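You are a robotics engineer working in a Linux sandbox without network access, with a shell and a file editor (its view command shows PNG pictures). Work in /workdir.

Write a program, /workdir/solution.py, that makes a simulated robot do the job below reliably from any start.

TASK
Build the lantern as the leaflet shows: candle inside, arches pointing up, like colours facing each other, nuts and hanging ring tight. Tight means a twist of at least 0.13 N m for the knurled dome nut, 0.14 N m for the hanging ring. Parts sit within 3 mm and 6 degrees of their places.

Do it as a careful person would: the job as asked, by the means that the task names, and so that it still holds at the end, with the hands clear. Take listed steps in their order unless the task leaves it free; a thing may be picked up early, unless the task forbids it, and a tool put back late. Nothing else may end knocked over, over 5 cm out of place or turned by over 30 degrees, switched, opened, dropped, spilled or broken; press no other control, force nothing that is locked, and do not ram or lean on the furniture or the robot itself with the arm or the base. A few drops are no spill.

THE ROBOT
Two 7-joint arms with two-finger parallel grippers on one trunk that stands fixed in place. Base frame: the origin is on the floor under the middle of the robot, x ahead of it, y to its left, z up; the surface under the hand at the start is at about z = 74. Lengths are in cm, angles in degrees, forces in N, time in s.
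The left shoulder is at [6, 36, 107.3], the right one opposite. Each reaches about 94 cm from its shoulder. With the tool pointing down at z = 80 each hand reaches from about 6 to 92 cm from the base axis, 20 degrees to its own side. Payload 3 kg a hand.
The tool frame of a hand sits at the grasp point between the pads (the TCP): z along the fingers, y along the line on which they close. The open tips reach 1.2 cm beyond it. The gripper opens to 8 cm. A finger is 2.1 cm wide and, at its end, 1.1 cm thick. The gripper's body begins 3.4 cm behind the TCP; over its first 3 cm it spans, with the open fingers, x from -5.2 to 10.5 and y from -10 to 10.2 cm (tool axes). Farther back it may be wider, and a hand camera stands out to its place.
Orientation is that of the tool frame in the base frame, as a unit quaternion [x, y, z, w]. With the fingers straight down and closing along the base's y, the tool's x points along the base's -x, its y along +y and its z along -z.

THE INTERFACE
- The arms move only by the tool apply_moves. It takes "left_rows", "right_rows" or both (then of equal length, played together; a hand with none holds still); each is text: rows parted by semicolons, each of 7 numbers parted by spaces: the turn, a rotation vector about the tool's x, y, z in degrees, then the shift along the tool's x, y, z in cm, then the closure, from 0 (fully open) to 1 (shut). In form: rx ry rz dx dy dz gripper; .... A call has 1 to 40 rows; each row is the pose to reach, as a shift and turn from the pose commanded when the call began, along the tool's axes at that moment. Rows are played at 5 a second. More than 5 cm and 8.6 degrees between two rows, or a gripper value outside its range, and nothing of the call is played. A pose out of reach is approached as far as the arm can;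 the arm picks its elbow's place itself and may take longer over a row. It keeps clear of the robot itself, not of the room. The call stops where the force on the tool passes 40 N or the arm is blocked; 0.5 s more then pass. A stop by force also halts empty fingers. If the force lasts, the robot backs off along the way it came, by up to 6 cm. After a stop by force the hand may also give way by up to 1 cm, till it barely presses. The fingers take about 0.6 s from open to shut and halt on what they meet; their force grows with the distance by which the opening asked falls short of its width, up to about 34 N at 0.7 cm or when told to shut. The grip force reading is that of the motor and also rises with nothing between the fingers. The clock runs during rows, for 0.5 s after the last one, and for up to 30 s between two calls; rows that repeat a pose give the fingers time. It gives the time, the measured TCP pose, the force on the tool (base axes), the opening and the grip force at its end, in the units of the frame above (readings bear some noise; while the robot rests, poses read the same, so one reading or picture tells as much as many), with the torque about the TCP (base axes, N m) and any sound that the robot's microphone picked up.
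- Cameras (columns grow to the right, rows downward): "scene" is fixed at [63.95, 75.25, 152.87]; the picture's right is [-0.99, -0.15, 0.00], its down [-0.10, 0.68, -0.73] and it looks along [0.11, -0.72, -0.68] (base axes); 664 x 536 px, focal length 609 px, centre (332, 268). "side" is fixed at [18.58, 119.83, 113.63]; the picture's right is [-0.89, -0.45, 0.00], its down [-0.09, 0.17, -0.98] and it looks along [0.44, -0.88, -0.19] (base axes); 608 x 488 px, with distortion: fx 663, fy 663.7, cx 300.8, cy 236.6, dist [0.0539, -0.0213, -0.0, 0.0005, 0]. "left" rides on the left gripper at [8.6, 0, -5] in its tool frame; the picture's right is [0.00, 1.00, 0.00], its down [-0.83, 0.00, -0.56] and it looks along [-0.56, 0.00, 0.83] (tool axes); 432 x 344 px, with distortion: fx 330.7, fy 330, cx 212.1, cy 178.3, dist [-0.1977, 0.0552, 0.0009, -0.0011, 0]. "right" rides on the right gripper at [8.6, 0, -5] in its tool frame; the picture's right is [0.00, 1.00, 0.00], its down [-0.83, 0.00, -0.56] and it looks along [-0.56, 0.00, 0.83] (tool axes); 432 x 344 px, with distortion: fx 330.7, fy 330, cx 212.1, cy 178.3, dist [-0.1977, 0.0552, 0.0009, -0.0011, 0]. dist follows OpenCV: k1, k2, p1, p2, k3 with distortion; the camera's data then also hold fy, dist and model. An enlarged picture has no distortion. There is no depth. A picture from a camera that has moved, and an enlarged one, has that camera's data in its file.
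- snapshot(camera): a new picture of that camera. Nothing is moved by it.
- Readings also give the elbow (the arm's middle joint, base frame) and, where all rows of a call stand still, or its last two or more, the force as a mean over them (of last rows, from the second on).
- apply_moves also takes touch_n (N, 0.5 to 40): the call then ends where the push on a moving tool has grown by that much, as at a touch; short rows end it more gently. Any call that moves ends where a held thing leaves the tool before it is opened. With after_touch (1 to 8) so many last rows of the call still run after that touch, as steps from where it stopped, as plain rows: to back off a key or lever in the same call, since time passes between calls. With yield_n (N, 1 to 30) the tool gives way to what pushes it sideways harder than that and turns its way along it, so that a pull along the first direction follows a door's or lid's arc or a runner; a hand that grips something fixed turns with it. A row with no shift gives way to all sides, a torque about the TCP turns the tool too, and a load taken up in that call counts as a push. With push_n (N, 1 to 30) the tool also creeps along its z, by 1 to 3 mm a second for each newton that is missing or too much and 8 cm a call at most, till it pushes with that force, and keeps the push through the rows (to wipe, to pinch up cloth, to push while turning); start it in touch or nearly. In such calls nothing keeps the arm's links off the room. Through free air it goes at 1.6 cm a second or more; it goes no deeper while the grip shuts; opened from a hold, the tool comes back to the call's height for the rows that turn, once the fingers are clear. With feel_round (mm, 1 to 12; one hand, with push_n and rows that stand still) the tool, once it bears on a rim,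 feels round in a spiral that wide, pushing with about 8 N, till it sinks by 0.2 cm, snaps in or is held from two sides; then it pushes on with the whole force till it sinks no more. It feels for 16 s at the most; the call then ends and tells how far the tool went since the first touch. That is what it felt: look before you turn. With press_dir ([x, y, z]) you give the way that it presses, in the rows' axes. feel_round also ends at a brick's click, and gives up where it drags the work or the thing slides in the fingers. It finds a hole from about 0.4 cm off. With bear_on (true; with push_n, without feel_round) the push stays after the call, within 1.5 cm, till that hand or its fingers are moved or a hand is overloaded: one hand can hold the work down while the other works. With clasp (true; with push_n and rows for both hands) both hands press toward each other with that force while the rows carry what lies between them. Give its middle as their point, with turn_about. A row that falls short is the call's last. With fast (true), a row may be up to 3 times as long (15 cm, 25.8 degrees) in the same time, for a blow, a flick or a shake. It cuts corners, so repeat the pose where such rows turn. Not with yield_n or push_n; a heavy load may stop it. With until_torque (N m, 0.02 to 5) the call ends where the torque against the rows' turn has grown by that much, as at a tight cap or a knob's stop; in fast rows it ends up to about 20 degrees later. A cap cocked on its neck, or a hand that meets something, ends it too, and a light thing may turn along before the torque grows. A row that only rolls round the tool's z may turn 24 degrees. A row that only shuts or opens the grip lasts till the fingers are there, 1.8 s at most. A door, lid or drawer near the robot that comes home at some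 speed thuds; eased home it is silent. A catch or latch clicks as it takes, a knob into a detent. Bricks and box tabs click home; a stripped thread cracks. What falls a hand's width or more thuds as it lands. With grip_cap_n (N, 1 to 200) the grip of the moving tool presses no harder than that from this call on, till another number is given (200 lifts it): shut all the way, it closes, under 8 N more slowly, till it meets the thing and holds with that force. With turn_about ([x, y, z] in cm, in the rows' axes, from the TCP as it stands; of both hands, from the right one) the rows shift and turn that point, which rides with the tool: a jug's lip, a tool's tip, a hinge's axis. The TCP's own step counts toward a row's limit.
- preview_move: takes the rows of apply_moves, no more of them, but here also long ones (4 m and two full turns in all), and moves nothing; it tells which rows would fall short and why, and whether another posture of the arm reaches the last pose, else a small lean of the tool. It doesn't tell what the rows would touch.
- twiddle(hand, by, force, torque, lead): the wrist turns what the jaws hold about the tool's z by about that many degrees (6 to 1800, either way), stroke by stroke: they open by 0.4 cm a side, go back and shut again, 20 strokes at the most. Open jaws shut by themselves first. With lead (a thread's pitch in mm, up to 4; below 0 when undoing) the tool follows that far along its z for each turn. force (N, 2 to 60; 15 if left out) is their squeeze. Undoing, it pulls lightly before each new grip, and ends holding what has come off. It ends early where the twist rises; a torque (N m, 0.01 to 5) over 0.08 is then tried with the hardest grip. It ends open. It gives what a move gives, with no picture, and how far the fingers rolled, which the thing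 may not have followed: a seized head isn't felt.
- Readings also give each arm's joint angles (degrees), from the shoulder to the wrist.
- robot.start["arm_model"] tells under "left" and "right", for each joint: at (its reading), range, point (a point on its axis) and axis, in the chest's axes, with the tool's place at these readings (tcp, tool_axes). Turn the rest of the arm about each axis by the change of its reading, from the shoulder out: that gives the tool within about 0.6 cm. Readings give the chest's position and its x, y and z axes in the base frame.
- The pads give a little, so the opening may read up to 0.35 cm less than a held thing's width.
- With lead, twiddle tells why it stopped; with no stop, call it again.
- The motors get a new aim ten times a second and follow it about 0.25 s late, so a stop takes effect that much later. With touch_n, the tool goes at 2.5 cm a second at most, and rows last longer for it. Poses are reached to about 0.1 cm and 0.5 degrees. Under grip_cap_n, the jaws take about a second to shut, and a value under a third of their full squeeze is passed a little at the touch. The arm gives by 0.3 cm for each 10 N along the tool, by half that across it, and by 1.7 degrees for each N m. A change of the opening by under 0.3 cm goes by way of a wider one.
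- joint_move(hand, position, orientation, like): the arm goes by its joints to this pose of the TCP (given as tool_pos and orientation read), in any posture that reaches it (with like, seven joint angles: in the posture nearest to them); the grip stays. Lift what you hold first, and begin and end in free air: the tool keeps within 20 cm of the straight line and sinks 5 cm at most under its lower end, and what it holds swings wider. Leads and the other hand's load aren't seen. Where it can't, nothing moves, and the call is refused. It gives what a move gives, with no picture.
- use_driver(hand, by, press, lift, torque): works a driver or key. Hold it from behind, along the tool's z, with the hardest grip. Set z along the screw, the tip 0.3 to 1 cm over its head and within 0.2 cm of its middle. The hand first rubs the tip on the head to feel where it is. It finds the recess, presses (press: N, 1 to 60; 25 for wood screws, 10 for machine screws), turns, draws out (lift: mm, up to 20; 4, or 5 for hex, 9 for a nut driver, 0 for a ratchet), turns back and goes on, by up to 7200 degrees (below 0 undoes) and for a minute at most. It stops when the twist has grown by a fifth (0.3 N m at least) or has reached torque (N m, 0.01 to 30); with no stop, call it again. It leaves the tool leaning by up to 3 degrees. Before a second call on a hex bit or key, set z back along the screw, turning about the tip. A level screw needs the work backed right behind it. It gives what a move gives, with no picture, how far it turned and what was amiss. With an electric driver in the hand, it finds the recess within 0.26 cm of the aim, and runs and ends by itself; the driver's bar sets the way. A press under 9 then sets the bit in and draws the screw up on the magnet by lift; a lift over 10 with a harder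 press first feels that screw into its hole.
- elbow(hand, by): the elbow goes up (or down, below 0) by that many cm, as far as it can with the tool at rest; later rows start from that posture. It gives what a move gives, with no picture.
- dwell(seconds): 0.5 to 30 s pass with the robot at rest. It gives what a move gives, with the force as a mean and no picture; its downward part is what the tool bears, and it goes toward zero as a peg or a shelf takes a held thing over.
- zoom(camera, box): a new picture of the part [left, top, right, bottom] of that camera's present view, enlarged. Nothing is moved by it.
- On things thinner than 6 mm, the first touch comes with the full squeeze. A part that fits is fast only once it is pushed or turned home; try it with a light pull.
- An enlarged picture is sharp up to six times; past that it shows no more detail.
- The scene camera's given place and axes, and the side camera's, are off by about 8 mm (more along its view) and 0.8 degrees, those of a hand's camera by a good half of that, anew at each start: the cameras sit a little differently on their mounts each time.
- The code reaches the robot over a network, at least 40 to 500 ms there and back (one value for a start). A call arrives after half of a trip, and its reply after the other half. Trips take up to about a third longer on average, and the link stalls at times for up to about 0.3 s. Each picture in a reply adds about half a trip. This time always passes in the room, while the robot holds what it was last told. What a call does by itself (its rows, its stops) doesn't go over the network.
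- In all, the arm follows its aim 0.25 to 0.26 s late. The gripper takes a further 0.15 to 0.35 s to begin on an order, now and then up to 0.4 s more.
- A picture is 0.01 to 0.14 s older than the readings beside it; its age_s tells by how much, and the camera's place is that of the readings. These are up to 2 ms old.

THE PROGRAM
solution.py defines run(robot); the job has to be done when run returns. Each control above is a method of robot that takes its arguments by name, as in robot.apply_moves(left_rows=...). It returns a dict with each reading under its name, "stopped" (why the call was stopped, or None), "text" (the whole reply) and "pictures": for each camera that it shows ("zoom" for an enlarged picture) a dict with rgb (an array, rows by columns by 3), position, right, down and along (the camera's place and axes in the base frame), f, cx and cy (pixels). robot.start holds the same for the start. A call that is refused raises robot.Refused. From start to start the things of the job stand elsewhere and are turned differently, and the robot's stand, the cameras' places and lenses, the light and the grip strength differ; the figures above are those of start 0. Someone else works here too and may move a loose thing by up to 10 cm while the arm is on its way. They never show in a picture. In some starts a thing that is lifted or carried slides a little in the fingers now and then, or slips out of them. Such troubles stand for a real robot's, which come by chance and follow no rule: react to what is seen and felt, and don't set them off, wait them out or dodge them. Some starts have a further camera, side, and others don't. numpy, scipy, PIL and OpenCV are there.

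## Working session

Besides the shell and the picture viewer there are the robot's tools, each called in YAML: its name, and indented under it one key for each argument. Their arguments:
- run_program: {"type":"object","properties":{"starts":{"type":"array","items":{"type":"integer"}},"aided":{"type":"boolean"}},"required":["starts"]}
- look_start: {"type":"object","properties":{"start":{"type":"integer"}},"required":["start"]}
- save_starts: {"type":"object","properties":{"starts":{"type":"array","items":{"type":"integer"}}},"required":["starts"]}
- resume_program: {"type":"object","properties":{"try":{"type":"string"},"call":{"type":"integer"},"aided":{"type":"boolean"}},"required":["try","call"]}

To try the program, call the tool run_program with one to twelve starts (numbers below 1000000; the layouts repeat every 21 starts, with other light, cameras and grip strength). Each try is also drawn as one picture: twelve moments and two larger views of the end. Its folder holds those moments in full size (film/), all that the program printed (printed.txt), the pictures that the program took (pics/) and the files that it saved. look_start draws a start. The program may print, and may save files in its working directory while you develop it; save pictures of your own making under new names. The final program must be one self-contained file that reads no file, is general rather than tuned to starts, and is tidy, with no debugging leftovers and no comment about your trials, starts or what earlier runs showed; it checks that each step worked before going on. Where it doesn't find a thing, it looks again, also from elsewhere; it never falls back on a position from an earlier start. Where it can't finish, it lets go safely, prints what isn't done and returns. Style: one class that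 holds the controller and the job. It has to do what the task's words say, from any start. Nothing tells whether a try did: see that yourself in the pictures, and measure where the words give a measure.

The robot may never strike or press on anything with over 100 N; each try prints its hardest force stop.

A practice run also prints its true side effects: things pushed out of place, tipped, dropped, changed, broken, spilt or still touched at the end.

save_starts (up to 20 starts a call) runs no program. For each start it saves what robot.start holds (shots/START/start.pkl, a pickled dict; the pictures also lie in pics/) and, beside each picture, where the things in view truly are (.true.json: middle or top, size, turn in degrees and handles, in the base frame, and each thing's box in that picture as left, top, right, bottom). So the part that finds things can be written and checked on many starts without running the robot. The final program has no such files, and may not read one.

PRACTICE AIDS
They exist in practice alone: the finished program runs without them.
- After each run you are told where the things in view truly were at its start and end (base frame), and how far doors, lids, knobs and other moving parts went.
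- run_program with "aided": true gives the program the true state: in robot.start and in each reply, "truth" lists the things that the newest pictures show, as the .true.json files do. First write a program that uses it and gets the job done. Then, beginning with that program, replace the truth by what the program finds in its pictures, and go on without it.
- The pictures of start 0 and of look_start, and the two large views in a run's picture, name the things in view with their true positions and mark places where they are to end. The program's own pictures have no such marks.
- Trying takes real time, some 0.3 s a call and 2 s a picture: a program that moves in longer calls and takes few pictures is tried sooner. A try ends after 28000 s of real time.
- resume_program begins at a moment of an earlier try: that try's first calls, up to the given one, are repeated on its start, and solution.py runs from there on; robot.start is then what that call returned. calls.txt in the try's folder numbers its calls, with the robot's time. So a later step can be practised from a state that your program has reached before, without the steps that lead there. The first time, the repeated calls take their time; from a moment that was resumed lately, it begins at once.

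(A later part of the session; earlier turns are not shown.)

```bash
cd /workdir; ls; wc -l src/*; cat src/i_*.py
```

```text
c1.py
c2.py
c3.py
core.py
d.py
d2.py
d3.py
d4.py
dev1.py
dev_tail.py
dev_tail_v1.py
dims.py
e1.py
e30.py
e31.py
e32.py
e33.py
e34.py
e35.py
e36.py
e37.py
e38.py
e39.py
e40.py
e41.py
e42.py
e43.py
e44.py
e45.py
e46.py
ed.py
final_a.py
fing.py
found.pkl
geo.py
kk.py
lib0.py
lib1.py
log.txt
m1.py
m2.py
m3.py
m4.py
m_a.txt
m_b.txt
mk.py
mock.py
mont.py
mounts.pkl
p1.py
p2.py
p3.py
pics
pp.py
rec.pkl
rect.py
runs
sheet.py
shots
solution.py
src
src_v1
src_v2
src_v3
src_v4
src_v5
src_v5pre
src_v6
src_v7
src_v8
start0
t1.py
t2.py
t3.py
t30.py
t31.py
t32.py
t33.py
t34.py
t35.py
t36.py
t37.py
t38.py
t39.py
t4.py
t40.py
t41.py
t42.py
t43.py
t44.py
t45.py
t46.py
t47.py
t48.py
t49.py
t5.py
t50.py
t6.py
t7.py
t8.py
t9.py
t_cal.py
t_cand.py
t_cand2.py
t_gym.py
t_reach.py
t_rec.py
t_rec2.py
t_rec3.py
t_rec4.py
t_ring.py
t_tight.py
top.py
v
v.jpg
vt.py
x0.pkl
x_elbow.py
    94 src/a_space.py
   235 src/b_shapes.py
   189 src/c_sight.py
   110 src/d_find.py
   265 src/e_room.py
   173 src/f_motion.py
   309 src/g_look.py
   438 src/h_handle.py
   336 src/i_job.py
  2149 total

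    # ------------------------------------------------------------ fitting the parts

    def fitted(self, kind):
        return [part for part in self.base.parts if part.kind == kind]

    def free_seats(self, kind, seats):
        """Those of the seats that are still empty, the nearest to the robot first."""
        free = [seat for seat in seats
                if all(norm(part.pose[:2] - seat[:2]) > 2 for part in self.fitted(kind))]
        return sorted(free, key=lambda seat: compose(self.base.pose, seat)[0])

    def know_lantern(self):
        if self.surveyor != self.hand:
            self.measure_lantern()

    def take(self, kind, red, targets):
        """Picks up the most awkward thing of a kind, or first moves it to a better place."""
        hands, leans = self.fitters(kind, self.base.pose), LEANS if kind in self.holder else [0]
        things = [thing for thing in self.loose if (thing.kind, thing.red) == (kind, red)]
        if not things and kind in self.holder:
            self.use(hands[0])
            self.know_lantern()
            things = [part for part in self.check_holder(kind) if part.red == red]
        if not things:
            raise RuntimeError("there is no %s to be had" % kind)
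        options = []
        for thing in things:
            down = astray(thing)
            plan = not (down and kind == "nut") and self.plan(thing, targets, SIDE if down else hands, leans)
            options += [(round(norm(plan[0].tool[4:])), plan[0].hand, thing)] if plan else []
        if options:
            _, hand, thing = max(options, key=lambda option: option[0])
            self.use(hand)
            if not fallen(thing.pose):
                self.know_lantern()
            self.pick(thing, targets, [hand], leans)
        else:
            self.relocate(max(things, key=self.movable), self.base.pose)

    def fetch(self, kind, seats, red=None):
        """Gets a thing into a hand that can bring it to one of the seats. Gives that seat."""
        for _ in range(8):
            thing, targets = self.held, [compose(self.base.pose, seat) for seat in seats]
            if not thing:
                self.take(kind, red, targets)
                continue
            ready = thing.kind == kind and (kind in self.holder or norm(thing.pose[4:]) < 8)
            if ready and (kind != "roof" or self.surveyor == self.hand):  # it hides the lantern
                for seat, target in zip(seats, targets):
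                    if self.placing(self.hand, thing, thing.pose, thing.jaw, target) is not None:
                        thing.seat = seat
                        self.know_lantern()
                        return seat
            if thing.kind not in ("nut", "roof") and meeting(self.hand, thing.kind, thing.pose, thing.jaw):
                self.hand_over()
            else:
                self.set_aside()
        raise RuntimeError("the %s cannot be brought to its place" % kind)

    def feel_way_in(self):
        self.play([(self.aim[self.hand], 0)] * 3, push_n=5, feel_round=3, press_dir=self.downward())

    def slide_in(self, seat, depth):
        """Lowers the held thing the last `depth` cm onto its seat, and leaves it there."""
        end = self.hover(compose(self.base.pose, seat), depth + 0.5)[2]
        if not self.lower(end + depth - 0.8, 0.1, 2.5):
            self.feel_way_in()
        if end + 1 < self.measured()[2] < end + depth - 0.5:
            self.lower(end + 0.5, 0.4, 7)
        for force in (3.5, 8):
            if self.measured()[2] > end + min(depth - 0.5, 1.2):
                raise RuntimeError("the %s does not go in" % self.held.kind)
            if self.lower(end - 0.6, 0.1, force):
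                raise RuntimeError("the %s does not meet its seat" % self.held.kind)
            if self.measured()[2] < end + 0.3:
                break
        self.confirm(self.let_go())

    def confirm(self, thing):
        """Counts a thing in once it is seen to sit on its seat."""
        thing.pose = thing.seat
        if thing not in self.base.parts:
            self.base.parts.append(thing)
        if not any(self.shows(self.measure_lantern(), thing) for _ in range(2)):
            self.base.parts.remove(thing)
            thing.pose = compose(self.base.pose, thing.seat)
            self.lose(thing, "is not in its place")

    def fit_inside(self, kind):
        """Cup and candle are let go as deep as the hand gets between the rods."""
        if self.held and not (self.held.kind == kind and self.within_reach(self.base.pose, 0)):
            self.set_aside()
        self.place_base()
        self.fetch(kind, [make_pose((0, 0), SEAT[kind])])
        tool = self.hover(at_height(self.base.pose, TABLE + DEEPEST + self.held.pose[2]), 8)
        pose, seen = search([self.picture(self.base.pose, 26)], self.base, self.base.pose, 0.3, 2)
        if seen < 0.35:
            raise RuntimeError("the base has been moved")
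        tool[2] = TABLE + DEEPEST
        if not self.lower(tool[2], 1.5):
            raise RuntimeError("the %s met something on its way down" % kind)
        self.settle(tool)
        self.confirm(self.let_go())

    def fit_pillar(self):
        seats = self.free_seats("pillar", [make_pose(rod, PLATE) for rod in RODS])
        self.slide_in(self.fetch("pillar", seats), ROD_TIP - PLATE)

    def fit_panel(self, red):
        """A panel goes midway between its two pillars, wherever their play has let them stand."""
        sides = [make_pose(4.2 * along(yaw), PLATE, yaw + 90) for yaw in ((0, 180) if red else (90, 270))]
        side = self.fetch("panel", self.free_seats("panel", sides), red)
        one, other = (part.pose[:2] for part in self.fitted("pillar") if norm(part.pose[:2] - side[:2]) < 5)
        yaw = side[3] + wrap(heading(other - one) - side[3], 180)
        self.slide_in(make_pose((one + other) / 2, PLATE, yaw), PILLAR)

    def fit_roof(self):
        self.slide_in(self.fetch("roof", [make_pose((0, 0), SEAT["roof"])]), ROD_TIP - SEAT["roof"])

    # ------------------------------------------------------------ screwing

    def turn(self, axis, *legs, rate=22, **options):
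        """Rolls the upright hand round an axis. A leg is an opening, then a yaw and a height."""
        steps, start = [], make_pose(axis, *self.aim[self.hand][2:4])
        for jaw, yaw, z in legs:
            end = make_pose(axis, z, yaw)
            count = max(1, int(np.ceil(abs(yaw - start[3]) / rate)))
            steps += [(pose, jaw) for pose in np.linspace(start, end, count + 1)]
            start = end
        return self.play(steps, **options)

    def start_thread(self, tip):
        """Sets the held nut or ring on the tip of its thread and gives it a first turn."""
        thing = self.held
        sinking, first_turn = (0.17, 40) if thing.kind == "nut" else (0.03, 140)
        if thing.kind == "ring":
            thing.seat[3] = easy_yaw(self.hand, self.base.pose) + 80 + thing.pose[3] - self.base.pose[3]
        top = self.hover(compose(self.base.pose, at_height(thing.seat, tip)), 0.5)[2]
        if self.lower(top - 0.75, 0.05, 2.5):
            raise RuntimeError("the %s does not meet its thread" % thing.kind)
        if self.measured()[2] > top - sinking:
            self.feel_way_in()
        foot = compose(self.aim[self.hand], thing.pose) - [0, 0, 0, first_turn, 0, 0]
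        self.move(tool_for(self.hand, foot, thing.pose), touch_n=8)
        if not self.withstands_pull():
            raise RuntimeError("the %s does not find its thread" % thing.kind)
        self.held, thing.pose, thing.fast = None, relative(self.base.pose, foot), False
        self.base.parts.append(thing)

    def withstands_pull(self):
        pose = self.aim[self.hand]
        free = self.move(at_height(pose, pose[2] + 0.5), step=0.05, touch_n=2.5)
        if not free:
            self.move(pose)
        return not free

    def on_thread(self, kind, seats, tip):
        """Gives a nut or ring that is started on its thread, and its axis, with the hand at it."""
        if all(part.fast for part in self.fitted(kind)):
            self.fetch(kind, seats)
            self.start_thread(tip)
            thing = self.base.parts[-1]
        else:
            thing = self.base.parts[-1]
            self.know_lantern()
            thing.pose = thing.seat
            tool = backed(compose(self.base.pose, thing.seat), KINDS[kind].grip)
            tool[3] = easy_yaw(self.hand, tool) + wrap(tool[3] - easy_yaw(self.hand, tool), 180)
            self.travel(at_height(tool, self.safe_height(tool)), jaw=thing.jaw)
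            if not self.lower(tool[2] + 0.4):
                raise RuntimeError("the hand does not get at the %s" % kind)
        return thing, compose(self.base.pose, thing.pose)

    def check_hold(self, thing, least):
        if self.now[self.hand + "_width"] < least:
            self.set_jaw(thing.jaw)
            self.base.parts.remove(thing)
            thing.pose, thing.fast = compose(self.base.pose, thing.seat), True
            self.lose(thing, "has come off its thread")

    def fit_nut(self):
        """Runs a nut down with a grip so light that it slips at the end, then tightens it.
        The strokes stay on the side away from the roof's dome."""
        seats = self.free_seats("nut", [make_pose(rod, SEAT["nut"], heading(rod)) for rod in RODS])
        nut, axis = self.on_thread("nut", seats, ROD_TIP)
        middle = self.base.pose[3] + nut.seat[3]
        middle += 180 * round((self.aim[self.hand][3] - middle) / 180)
        low = TABLE + SEAT["nut"] + 1.35
        for z in np.linspace(low + 0.5, low + 0.1, 22):
            if not self.turn(axis, (2.6, middle + 50, z), (0, middle - 50, z - 0.02), grip_cap_n=12):
                raise RuntimeError("the hand was stopped at the nut")
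            self.check_hold(nut, 1.2)
        nut.fast = self.tighten_nut(axis, middle, low)
        self.finish_screwing(nut)

    def twist(self, axis, yaw, z, torque, rate, **options):
        """Turns with shut fingers towards a yaw. Tells whether that torque came first."""
        if self.turn(axis, (0, yaw, z), rate=rate, until_torque=torque, **options):
            return False
        if "torque grew" not in self.now["text"]:
            raise RuntimeError("the hand was stopped while turning")
        return True

    def tighten_nut(self, axis, middle, low):
        """Strokes with the hardest grip until the nut is tight, and more for a margin."""
        def stroke(torque, rate):
            self.set_jaw(2.6)
            self.turn(axis, (2.6, middle + 35, low))
            self.set_jaw(0)
            return self.twist(axis, middle - 35, low, torque, rate)

        tight = any(stroke(TIGHT["nut"] + 0.01, 8) for _ in range(12))
        for rate in (8, 8, 20, 20) * tight:
            stroke(TIGHT["nut"] + 0.09, rate)
        return tight

    def fit_ring(self):
        """Turns the ring by half turns with a light grip until it meets the roof, then tightens it."""
        ring, axis = self.on_thread("ring", [make_pose((0, 0), SEAT["ring"])], STUD_TIP)
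        stop = easy_yaw(self.hand, axis) - 100
        for z in np.maximum(self.aim[self.hand][2] - 0.04 * np.arange(20), TABLE + SEAT["ring"] + 3.5):
            self.fresh_hold(ring, axis, stop, z)
            met = self.twist(axis, stop, z, 0.1, 12, grip_cap_n=12) or self.torque() > 0.12
            self.check_hold(ring, 0.2)
            if met:
                self.fresh_hold(ring, axis, stop, z)
                ring.fast = self.tighten_ring(axis, z)
            ring.seat[3] = self.measured()[3] - self.base.pose[3]
            if ring.fast:
                break
        self.finish_screwing(ring)

    def fresh_hold(self, ring, axis, stop, z):
        """Takes the open fingers half a turn back round the ring, if the wrist is near its stop."""
        yaw = self.aim[self.hand][3]
        if yaw < stop + 50:
            self.set_jaw(ring.jaw)
            self.turn(axis, (ring.jaw, yaw + 178, z))

    def torque(self):
        return self.now[self.hand + "_wrist_torque"][2]

    def tighten_ring(self, axis, z):
        """Turns on in small steps, bearing down so that the lantern does not turn along."""
        self.set_jaw(0)
        for step in range(8):
            self.turn(axis, (0, self.aim[self.hand][3] - 6, z - 0.2 - 0.03 * step), rate=2)
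            if self.torque() > TIGHT["ring"] + 0.11:
                return True
        return False

    def finish_screwing(self, thing):
        self.set_jaw(thing.jaw)
        self.rise()
        if not thing.fast:
            raise RuntimeError("the %s does not get tight" % thing.kind)
        self.confirm(thing)

    # ------------------------------------------------------------ the job

    def calibrated(self):
        return all(mount.any() for mount in self.mount.values())

    def begin(self):
        """Calibrates both hand cameras and surveys the table, from other places if need be."""
        for shift in (0, 3, -3):
            views = []
            for hand in SIDE:
                self.use(hand)
                views.append(self.overview(70 - shift, 18.5 + 1.5 * SIDE[hand] + 2 * shift))
                if not self.mount[hand].any():
                    self.calibrate(views[-1])
            if self.calibrated():
                self.survey(views)
            if not self.lost:
                return
        raise RuntimeError("not all things are to be seen")

    def come_free(self):
        """Opens fingers that may be shut on something fixed, and takes the hand up."""
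        if not self.held and self.jaw[self.hand] == 0:
            self.set_jaw(min(8, self.now[self.hand + "_width"] + 1.2))
        self.rise()

    def recover(self):
        self.come_free()
        self.use(self.hand)
        if self.held and self.held.kind in FLAT and norm(self.held.pose[4:]) < 54:
            self.show_held()
        self.surveyor = None
        while self.lost and self.calibrated():
            self.hunt(self.lost[0])

    def insist(self, step, *arguments):
        """Does a step, or else finds out how things are now and tries again. Tells if it is done."""
        before = sum(part.fast for part in self.base.parts)
        for attempt in range(10):
            try:
                if attempt:
                    self.recover()
                if sum(part.fast for part in self.base.parts) == before:
                    step(*arguments)
                return True
            except self.troubles as trouble:
                print("Trouble: %s." % trouble)
        return False

    def steps(self):
        return ([("find the parts", self.begin), ("seat the cup", self.fit_inside, "cup"),
                 ("put the candle in", self.fit_inside, "candle"),
                 ("lay out the small parts", self.make_handy)]
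                + [("fit a pillar", self.fit_pillar)] * 4
                + [("fit a red panel", self.fit_panel, True)] * 2
                + [("fit a green panel", self.fit_panel, False)] * 2
                + [("put the roof on", self.fit_roof)] + [("tighten a nut", self.fit_nut)] * 4
                + [("tighten the ring", self.fit_ring)])

    def withdraw(self):
        """Puts down what the hand may still hold, and takes the hand away."""
        for action in (self.come_free, lambda: self.held and self.set_aside(), self.park):
            try:
                action()
            except self.troubles as trouble:
                print("Trouble: %s." % trouble)

    def build(self):
        steps = self.steps()
        while steps and self.insist(*steps[0][1:]):
            steps.pop(0)
        self.withdraw()
        print("Not done: %s." % ", ".join(step[0] for step in steps) if steps else "The lantern is built.")


def run(robot):
    LanternBuilder(robot).build()
```

```bash
cd /workdir; cat src/g_*.py
```

```text
    # ------------------------------------------------------------ looking

    def things(self, apart_from=None):
        return [thing for thing in (self.base, *self.holder.values(), *self.loose)
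                if thing is not apart_from]

    def blocks(self, apart_from=None):
        """All that stands in the room, but for one thing or one part of a thing."""
        rows = np.vstack([self.leaflet] + [blocks_of(thing) for thing in self.things(apart_from)])
        if apart_from is None or apart_from in self.things() + self.lost:
            return rows
        return rows[norm(rows[:, :2] - apart_from.pose[:2], axis=1) > 1]

    def picture(self, point, size):
        """A view from where the hand stands, enlarged to `size` cm round a point."""
        for _ in range(3):
            before = self.measured()
            x, y, z = to_own(point[:3], before) @ DOWN - CAMERA
            depth = SIGHT[0] * x + SIGHT[2] * z
            ray = np.array([y, SIGHT[0] * z - SIGHT[2] * x]) / depth
            half = np.clip(165 * size / depth, 36, 216) * np.array([1, 344 / 432])
            middle = [214, 175] + 330 * ray * (1 - 0.17 * min(1, ray @ ray))
            middle = np.clip(middle, half, [432, 344] - half)
            box = [int(round(value)) for value in (*(middle - half), *(middle + half))]
            self.now.update(self.robot.zoom(camera=self.hand, box=box))
            if norm(self.measured()[:3] - before[:3]) < 0.06:
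                break
        shot = self.now["pictures"]["zoom"]
        axes = np.array([shot["right"], shot["down"], shot["along"]], float).T
        return SimpleNamespace(
            rgb=np.asarray(shot["rgb"], np.float32), eye=np.array(shot["position"], float),
            axes=Rotation.from_matrix(axes).as_matrix(), up=np.array([0, 0, 1]), f=shot["f"],
            centre=np.array([shot["cx"], shot["cy"]]), mount=self.mount[self.hand],
            tool=self.measured(), fields={}, whole=False, others=[])

    def in_hand(self, view, origin=np.zeros(6)):
        """A view in the axes of a pose that rides with the hand."""
        return SimpleNamespace(**dict(vars(view), eye=to_own(self.eye[self.hand], origin), whole=True,
                                      axes=attitude(origin).T @ DOWN @ CAMERA_AXES, up=np.zeros(3)))

    def look(self, point, size, yaw, distance=0, thing=None):
        """A view of a point from above all things, with the hand's yaw as near to `yaw` as can be.
        If it is meant for a thing, it is one in which that is hidden as little as can be."""
        hand, blocks = self.hand, self.blocks(thing)
        middle, options = easy_yaw(hand, point), []
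        for turn, out in sorted(product(range(-180, 180, 15), range(0, 50, 6)),
                                key=lambda option: abs(option[0]) + 0.7 * option[1]):
            pose = make_pose(point, TABLE + 20, middle + wrap(yaw + turn - middle),
                             out * along(azimuth(hand, point)))
            ray, offset = (attitude(pose) @ DOWN @ way for way in (SIGHT, CAMERA))
            if ray[2] > -0.65:
                continue
            length = max(distance, (self.safe_height(pose) + offset[2] - point[2]) / -ray[2])
            pose[:3] = point[:3] - length * ray - offset
            if reachable(hand, pose) and clearance(hand, pose, 8, self.leaflet) > 1.5:
                sight = point[:3] - np.arange(2, length, 0.5)[:, None] * ray
                options.append(((distances(sight, blocks) < 1.2).sum() if thing else 0, pose))
                if options[-1][0] == 0:
                    break
        if not options:
            raise RuntimeError("there is no place to look from")
        self.travel(min(options, key=lambda option: option[0])[1], None if self.held else 8, roughly=True)
        view = self.picture(point, size)
        view.whole, view.others = bool(thing), self.things(thing) if thing else []
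        return view

    def overview(self, x, y):
        """A view of the table from straight above."""
        pose = make_pose((0, 0), 0, -180 * SIDE[self.hand], (34, 0))
        pose[:3] = [x, y * SIDE[self.hand], TABLE + 50] - attitude(pose) @ DOWN @ CAMERA
        self.travel(pose, jaw=8)
        return self.picture(np.array([x, y * SIDE[self.hand], TABLE]), 999)

    def calibrate(self, overview):
        """Finds out how the hand's camera sits, from views of the base and of its own fingers.
        If these do not agree, the mount stays unknown."""
        hand, views = self.hand, [overview]
        self.leaflet = leaflet_blocks(views)
        found = find(views, self.base, 3, self.leaflet)
        if not found:
            return
        poses = [max((search(views, self.base, pose, 0.6, 4) for pose in found),
                     key=lambda result: result[1] - abs(result[0][1]) / 100)[0]]
        for turn, aside, distance in ((-160, 5, 26), (-80, -5, 31), (0, 5, 31), (80, -5, 26)):
            yaw = azimuth(hand, poses[0]) + SIDE[hand] * turn
            point = np.append(poses[0][:2] + aside * along(yaw + 90), TABLE + 5)
            views.append(self.look(point, 999, yaw, distance))
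            poses.append(search(views[-1:], self.base, poses[0], 2.4, 6)[0])
        corners = np.array([[*rod, z] for rod in RODS for z in (PLATE, 6)])

        def misfit(values):
            pose = make_pose(values, TABLE, values[2])
            return np.concatenate([5 * values[3:]] + [
                (project(view, to_room(corners, pose), np.append(values[3:], 0))
                 - project(view, to_room(corners, own))).ravel() for view, own in zip(views, poses)])

        values = least_squares(misfit, np.r_[poses[0][[0, 1, 3]], np.zeros(6)]).x
        self.eye[hand] = np.mean([to_own(view.eye, view.tool) for view in views], 0)
        results = []
        for shift in sorted(product((0, 0.3, -0.3), (0, 0.3, -0.3), (0, 0.5, -0.5, 1, -1)),
                            key=lambda shift: norm(np.multiply(shift, (2, 2, 1))))[:21]:
            self.mount[hand][:6] = values[3:] + np.r_[shift, np.degrees([shift[1], -shift[0], 0]) / 30]
            results.append(fit(views, self.base, make_pose(values, TABLE, values[2]), [1, 1, 0, 5, 0, 0],
                               0.35, [(self.in_hand(view), PAD_EDGES) for view in views])[1:])
            if results[-1][0] > 0.88:
                break
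        seen, mount = max(results, key=lambda result: result[0])
        self.mount[hand][:] = mount * (seen > 0.73)

    def found(self, thing, pose):
        if thing.parts:
            pose[3] = thing.pose[3] + wrap(pose[3] - thing.pose[3], KINDS[thing.kind].period)
        thing.pose = pose
        self.lost.remove(thing)
        if thing.seat is not None and on_seat(thing, pose, compose(self.base.pose, thing.seat)):
            thing.pose = thing.seat
            self.base.parts.append(thing)
        elif thing not in self.things():
            self.loose.append(thing)

    def survey(self, views):
        """Finds the things as they stand at first."""
        self.leaflet = leaflet_blocks(views)
        for kind in dict.fromkeys(thing.kind for thing in self.lost):
            wanted = [thing for thing in self.lost if thing.kind == kind]
            for thing, pose in zip(wanted, find(views, wanted[0], len(wanted), self.blocks())):
                self.found(thing, pose)

    def possible(self, thing, pose):
        """Whether a thing at a pose would be neither sunk into another nor one with its like."""
        others = self.things(thing)
        plates = np.vstack([blocks_of(other)[:1] for other in others if other not in self.loose])
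        plates -= [0, 0, 0, 0.4, 0.4, 0, 0.6]
        alike = [middle_of(part, compose(whole.pose, part.pose)) for whole in others
                 for part in whole.parts if part.kind == thing.kind]
        alike += [middle_of(other, other.pose) for other in others if other.kind == thing.kind]
        return (distances(to_room(hull(thing.kind), pose), plates).min() > 0
                and all(norm((middle_of(thing, pose) - other) * [1, 1, 0.4]) > 1.2 for other in alike))

    def recognise(self, views, thing, point):
        """How a lost thing stands, lies or leans near a point, and the score of that pose."""
        blocks, small = self.blocks(thing), max(extent(thing), height_of(thing) / 2) < 3
        plates = blocks[blocks[:, 3:5].min(1) > 3]
        homes = [thing.home, None if thing.seat is None else compose(self.base.pose, thing.seat)]
        results = [weigh(views, thing, home, 0.3) for home in homes if home is not None]

        def credit(pose, score):
            """The pattern on the plates, or what has misled before, may look like a fallen thing."""
            aloft = floor_under(to_room(hull(thing.kind), pose)) > TABLE + 0.5
            again = norm(middle_of(thing, pose) - middle_of(thing, thing.pose)) < 1.5
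            return pose, score - 0.06 * fallen(pose) * sum((aloft, again))

        for propped in (False, True)[:1 + (thing.kind in ("pillar", "panel", "candle", "ring"))]:
            step, radius = (1.0, 11) if propped and not small else (0.25 if small else 0.5, 20)
            span = np.arange(-radius, radius + step, step)
            places = grid(point[0] + span, point[1] + span, TABLE)
            places = places[(places[:, 0] > 53) & occupied(views, places, (0.3, 1, 2.5, 4, 5.5))]
            places = places[gaps(places, self.leaflet).min(1, initial=0) > -1]
            if propped:
                groups = [np.vstack([places + [0, 0, z] for z in (0, 1.4, 2.8)])]
                if thing.kind == "pillar":
                    results += [weigh(views, thing, pose, 0.4)
                                for pose in steep_pillars(views, thing, point, blocks)]
            else:
                places[:, 2] = np.where(gaps(places, plates) > 0, TABLE, plates[:, 6]).max(1)
                places = places[distances(places + [0, 0, 0.6], blocks) > 0.5]
                groups = [places[places[:, 2] == TABLE], places[places[:, 2] > TABLE]]
            ways = postures(thing, propped)
            tipped = ways[:, 4:].any(1) | propped
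            for group, poses in product(groups, filter(len, (ways[~tipped], ways[tipped]))):
                results += [weigh(views, thing, pose, 2 * step) for pose in likely_poses(
                    views, thing, group, poses, step, 40 if propped else 8)]
            pose, score = max((credit(*result) for result in results if self.possible(thing, result[0])),
                              key=lambda result: result[1], default=(None, 0))
            if score > SURE + 0.09:
                break
        return pose, score

    def hunt(self, thing):
        """Looks for a lost thing: round the place where it last was, then farther off."""
        results = []
        for shift in ((0, 0), (0, 22), (0, -22), (16, 0), (-12, 0)):
            place = np.clip(middle_of(thing, thing.pose)[:2] + shift, (61, -45), (84, 45))
            point = np.append(place, TABLE + 2)
            if not self.held and point[1] * SIDE[self.hand] < -5:
                self.use(OTHER[self.hand])
            views = [self.look(point, 999, easy_yaw(self.hand, point) + turn, 36) for turn in (110, 0, -110)]
            for view in views:
                view.whole, view.others = True, self.things(thing)
            results.append(self.recognise(views, thing, point))
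            if results[-1][1] > SURE:
                break
        pose, score = max(results, key=lambda result: result[1])
        if score < 0.44:
            raise RuntimeError("the %s is not to be found" % thing.kind)
        self.found(thing, pose)

    def locate(self, thing, yaw):
        """Measures from close by how a thing stands or lies."""
        pose, height = thing.pose, height_of(thing)
        point, floor = middle_of(thing, pose), floor_under(to_room(hull(thing.kind), pose))
        size = 7 + (max(2 * extent(thing), height) if fallen(pose) or height > 6 else 2 * extent(thing))
        yaws = yaw + np.copysign(80, easy_yaw(self.hand, point) - yaw), yaw
        views = [self.look(point, size, yaw, thing=thing) for yaw in yaws]
        results = [refine(views, thing, pose, reach) for reach in (0.5, 0.2)
                   if fallen(pose) or thing.kind in FLAT]
        if thing.kind not in FLAT:
            turn = 90 if thing.kind == "ring" else 10 * bool(KINDS[thing.kind].period)
            results.append(search(views, thing, make_pose(point, floor, pose[3]), 1.5, turn))
        if thing.kind != "roof":
            span, tipped = np.arange(-2, 2.1, 0.25), np.array(list(filter(fallen, postures(thing))))
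            results += [refine(views, thing, guess, 0.3) for guess in likely_poses(
                views, thing, grid(point[0] + span, point[1] + span, floor), tipped, 0.25, 8)]
        pose, seen = max(results, key=lambda result: result[1] - 0.04 * fallen(result[0]))
        if seen < 0.5:
            self.lose(thing)
        thing.pose = pose if fallen(pose) or pose[2] > TABLE + 0.5 else at_height(pose, TABLE)

    def check_holder(self, kind):
        """Looks at a rack and at the parts that are left in it. Gives them as they stand."""
        holder, point = self.holder[kind], self.holder[kind].pose[:3] + [0, 0, 7]
        yaws = [90, 0]
        if kind == "panel":
            middle = easy_yaw(self.hand, point)
            yaws = [middle + wrap(holder.pose[3] + 90 - middle, 180)]
        views = [self.look(point, 30, yaw, 32) for yaw in yaws]
        pose, seen = search(views, holder, holder.pose, 2.4, 8)
        if seen < 0.4:
            self.lose(holder)
        holder.pose, things, tints = at_height(pose, TABLE), [], []
        for part in holder.parts:
            expected = compose(holder.pose, part.pose)
            pose, seen = search(views, part, expected, 0.5, 3)
            things.append(thing_of(kind, at_height(pose, expected[2]), red=part.red))
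            if seen < 0.55:
                things[-1].pose = things[-1].home = expected
                self.lost.append(things[-1])
            pane = to_room(grid(np.linspace(-1, 1, 7), [0], 7.0), things[-1].pose)
            red, green, _ = sample(views[0].rgb, project(views[0], pane)[None])[0].mean(0)
            tints.append(np.log(red / green))
        for part, thing, tint in zip(list(holder.parts), things, tints):
            if kind == "panel" and part.red is None:
                part.red = thing.red = tint > np.median(tints)
            if thing in self.lost:
                holder.parts.remove(part)
        if self.lost:
            raise RuntimeError("a %s is not in its rack" % kind)
        return things

    def measure_lantern(self):
        """Measures the lantern's place from two sides, and that of its pillars. Gives the views."""
        base, middle = self.base, easy_yaw(self.hand, self.base.pose)
        yaw = np.clip(self.aim[self.hand][3], middle - 120, middle + 120)
        point = base.pose[:3] + [0, 0, 7 + 5 * bool(self.fitted("roof"))]
        views = [self.look(point, 27, turned, 27) for turned in (yaw, yaw + np.copysign(90, middle - yaw))]
        pose, seen = search(views, base, base.pose, 2.4, 44 if self.fitted("ring") else 15)
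        if seen < 0.5:
            self.lose(base)
        base.pose, self.surveyor = at_height(pose, TABLE), self.hand
        for pillar in [] if self.fitted("roof") else self.fitted("pillar"):
            self.shows(views, pillar)
        return views

    def shows(self, views, part):
        """Measures a part of the lantern anew. Tells whether it is there, within its play."""
        expected = compose(self.base.pose, part.pose)
        turn = 90 if part.kind == "ring" else 8 * bool(KINDS[part.kind].period)
        pose, seen = search(views, part, expected, 0.3, turn)
        if seen < 0.5 or not on_seat(part, pose, expected):
            return False
        if part.kind != "panel":
            part.pose = relative(self.base.pose, at_height(pose, expected[2]))
        return True

    def inspect_held(self, doubt=1):
        """Measures how the held thing sits in the fingers: it may have slid down or swung."""
        thing = self.held
        origin = thing.pose * [1, 1, 1, 0, 1, 1]
        size = 1.5 * extent(thing) + height_of(thing) + 2
        view = self.in_hand(self.picture(middle_of(thing, self.foot()), size), origin)
        swing = {"nut": 0, "cup": 0}.get(thing.kind, 0.5) * doubt
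        spread = [0.07 * doubt, 0.02, 0.5, 2 * (thing.kind == "roof"), swing, swing / 4]
        guesses = [make_pose((0, 0), -slid, thing.pose[3]) for slid in (0, 0.4, 0.8)]
        pose, seen, _ = max((fit([view], thing, guess, spread, 0.15 + 0.05 * doubt) for guess in guesses),
                            key=lambda result: result[1] + 0.05 * result[0][2])
        if seen > 0.45:
            thing.pose = compose(origin, pose)

    def show_held(self):
        """Has the other hand's camera measure the held thing from the side, which tells best how far
        along the fingers' width it was gripped."""
        hand, thing, side = self.hand, self.held, SIDE[self.hand]
        self.travel(make_pose((62, 10 * side), TABLE + 32))
        foot = self.foot()
        point, pose = middle_of(thing, foot), make_pose((0, 0), 0, 90 * side, (0, 40 * side))
        pose[:3] = point - attitude(pose) @ DOWN @ (CAMERA + 30 * SIGHT)
        self.hand, self.held = OTHER[hand], None
        try:
            self.travel(pose, jaw=8)
            view = self.picture(point, 18)
            self.park()
        finally:
            self.hand, self.held = hand, thing
        view.whole = True
        shifts = [np.array([x, 0, z, 0, 0, 0]) for x in np.arange(-2.4, 2.5, 0.3) for z in (0, -0.5)]
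        pose, seen, _ = max((fit([view], thing, foot + shift, [0.5, 0.01, 0.5, 0, 3, 0]) for shift in shifts),
                            key=lambda result: result[1])
        if seen > 0.55 and norm(pose[:2] - foot[:2]) > 0.15:
            thing.pose = relative(self.measured(), pose)
```

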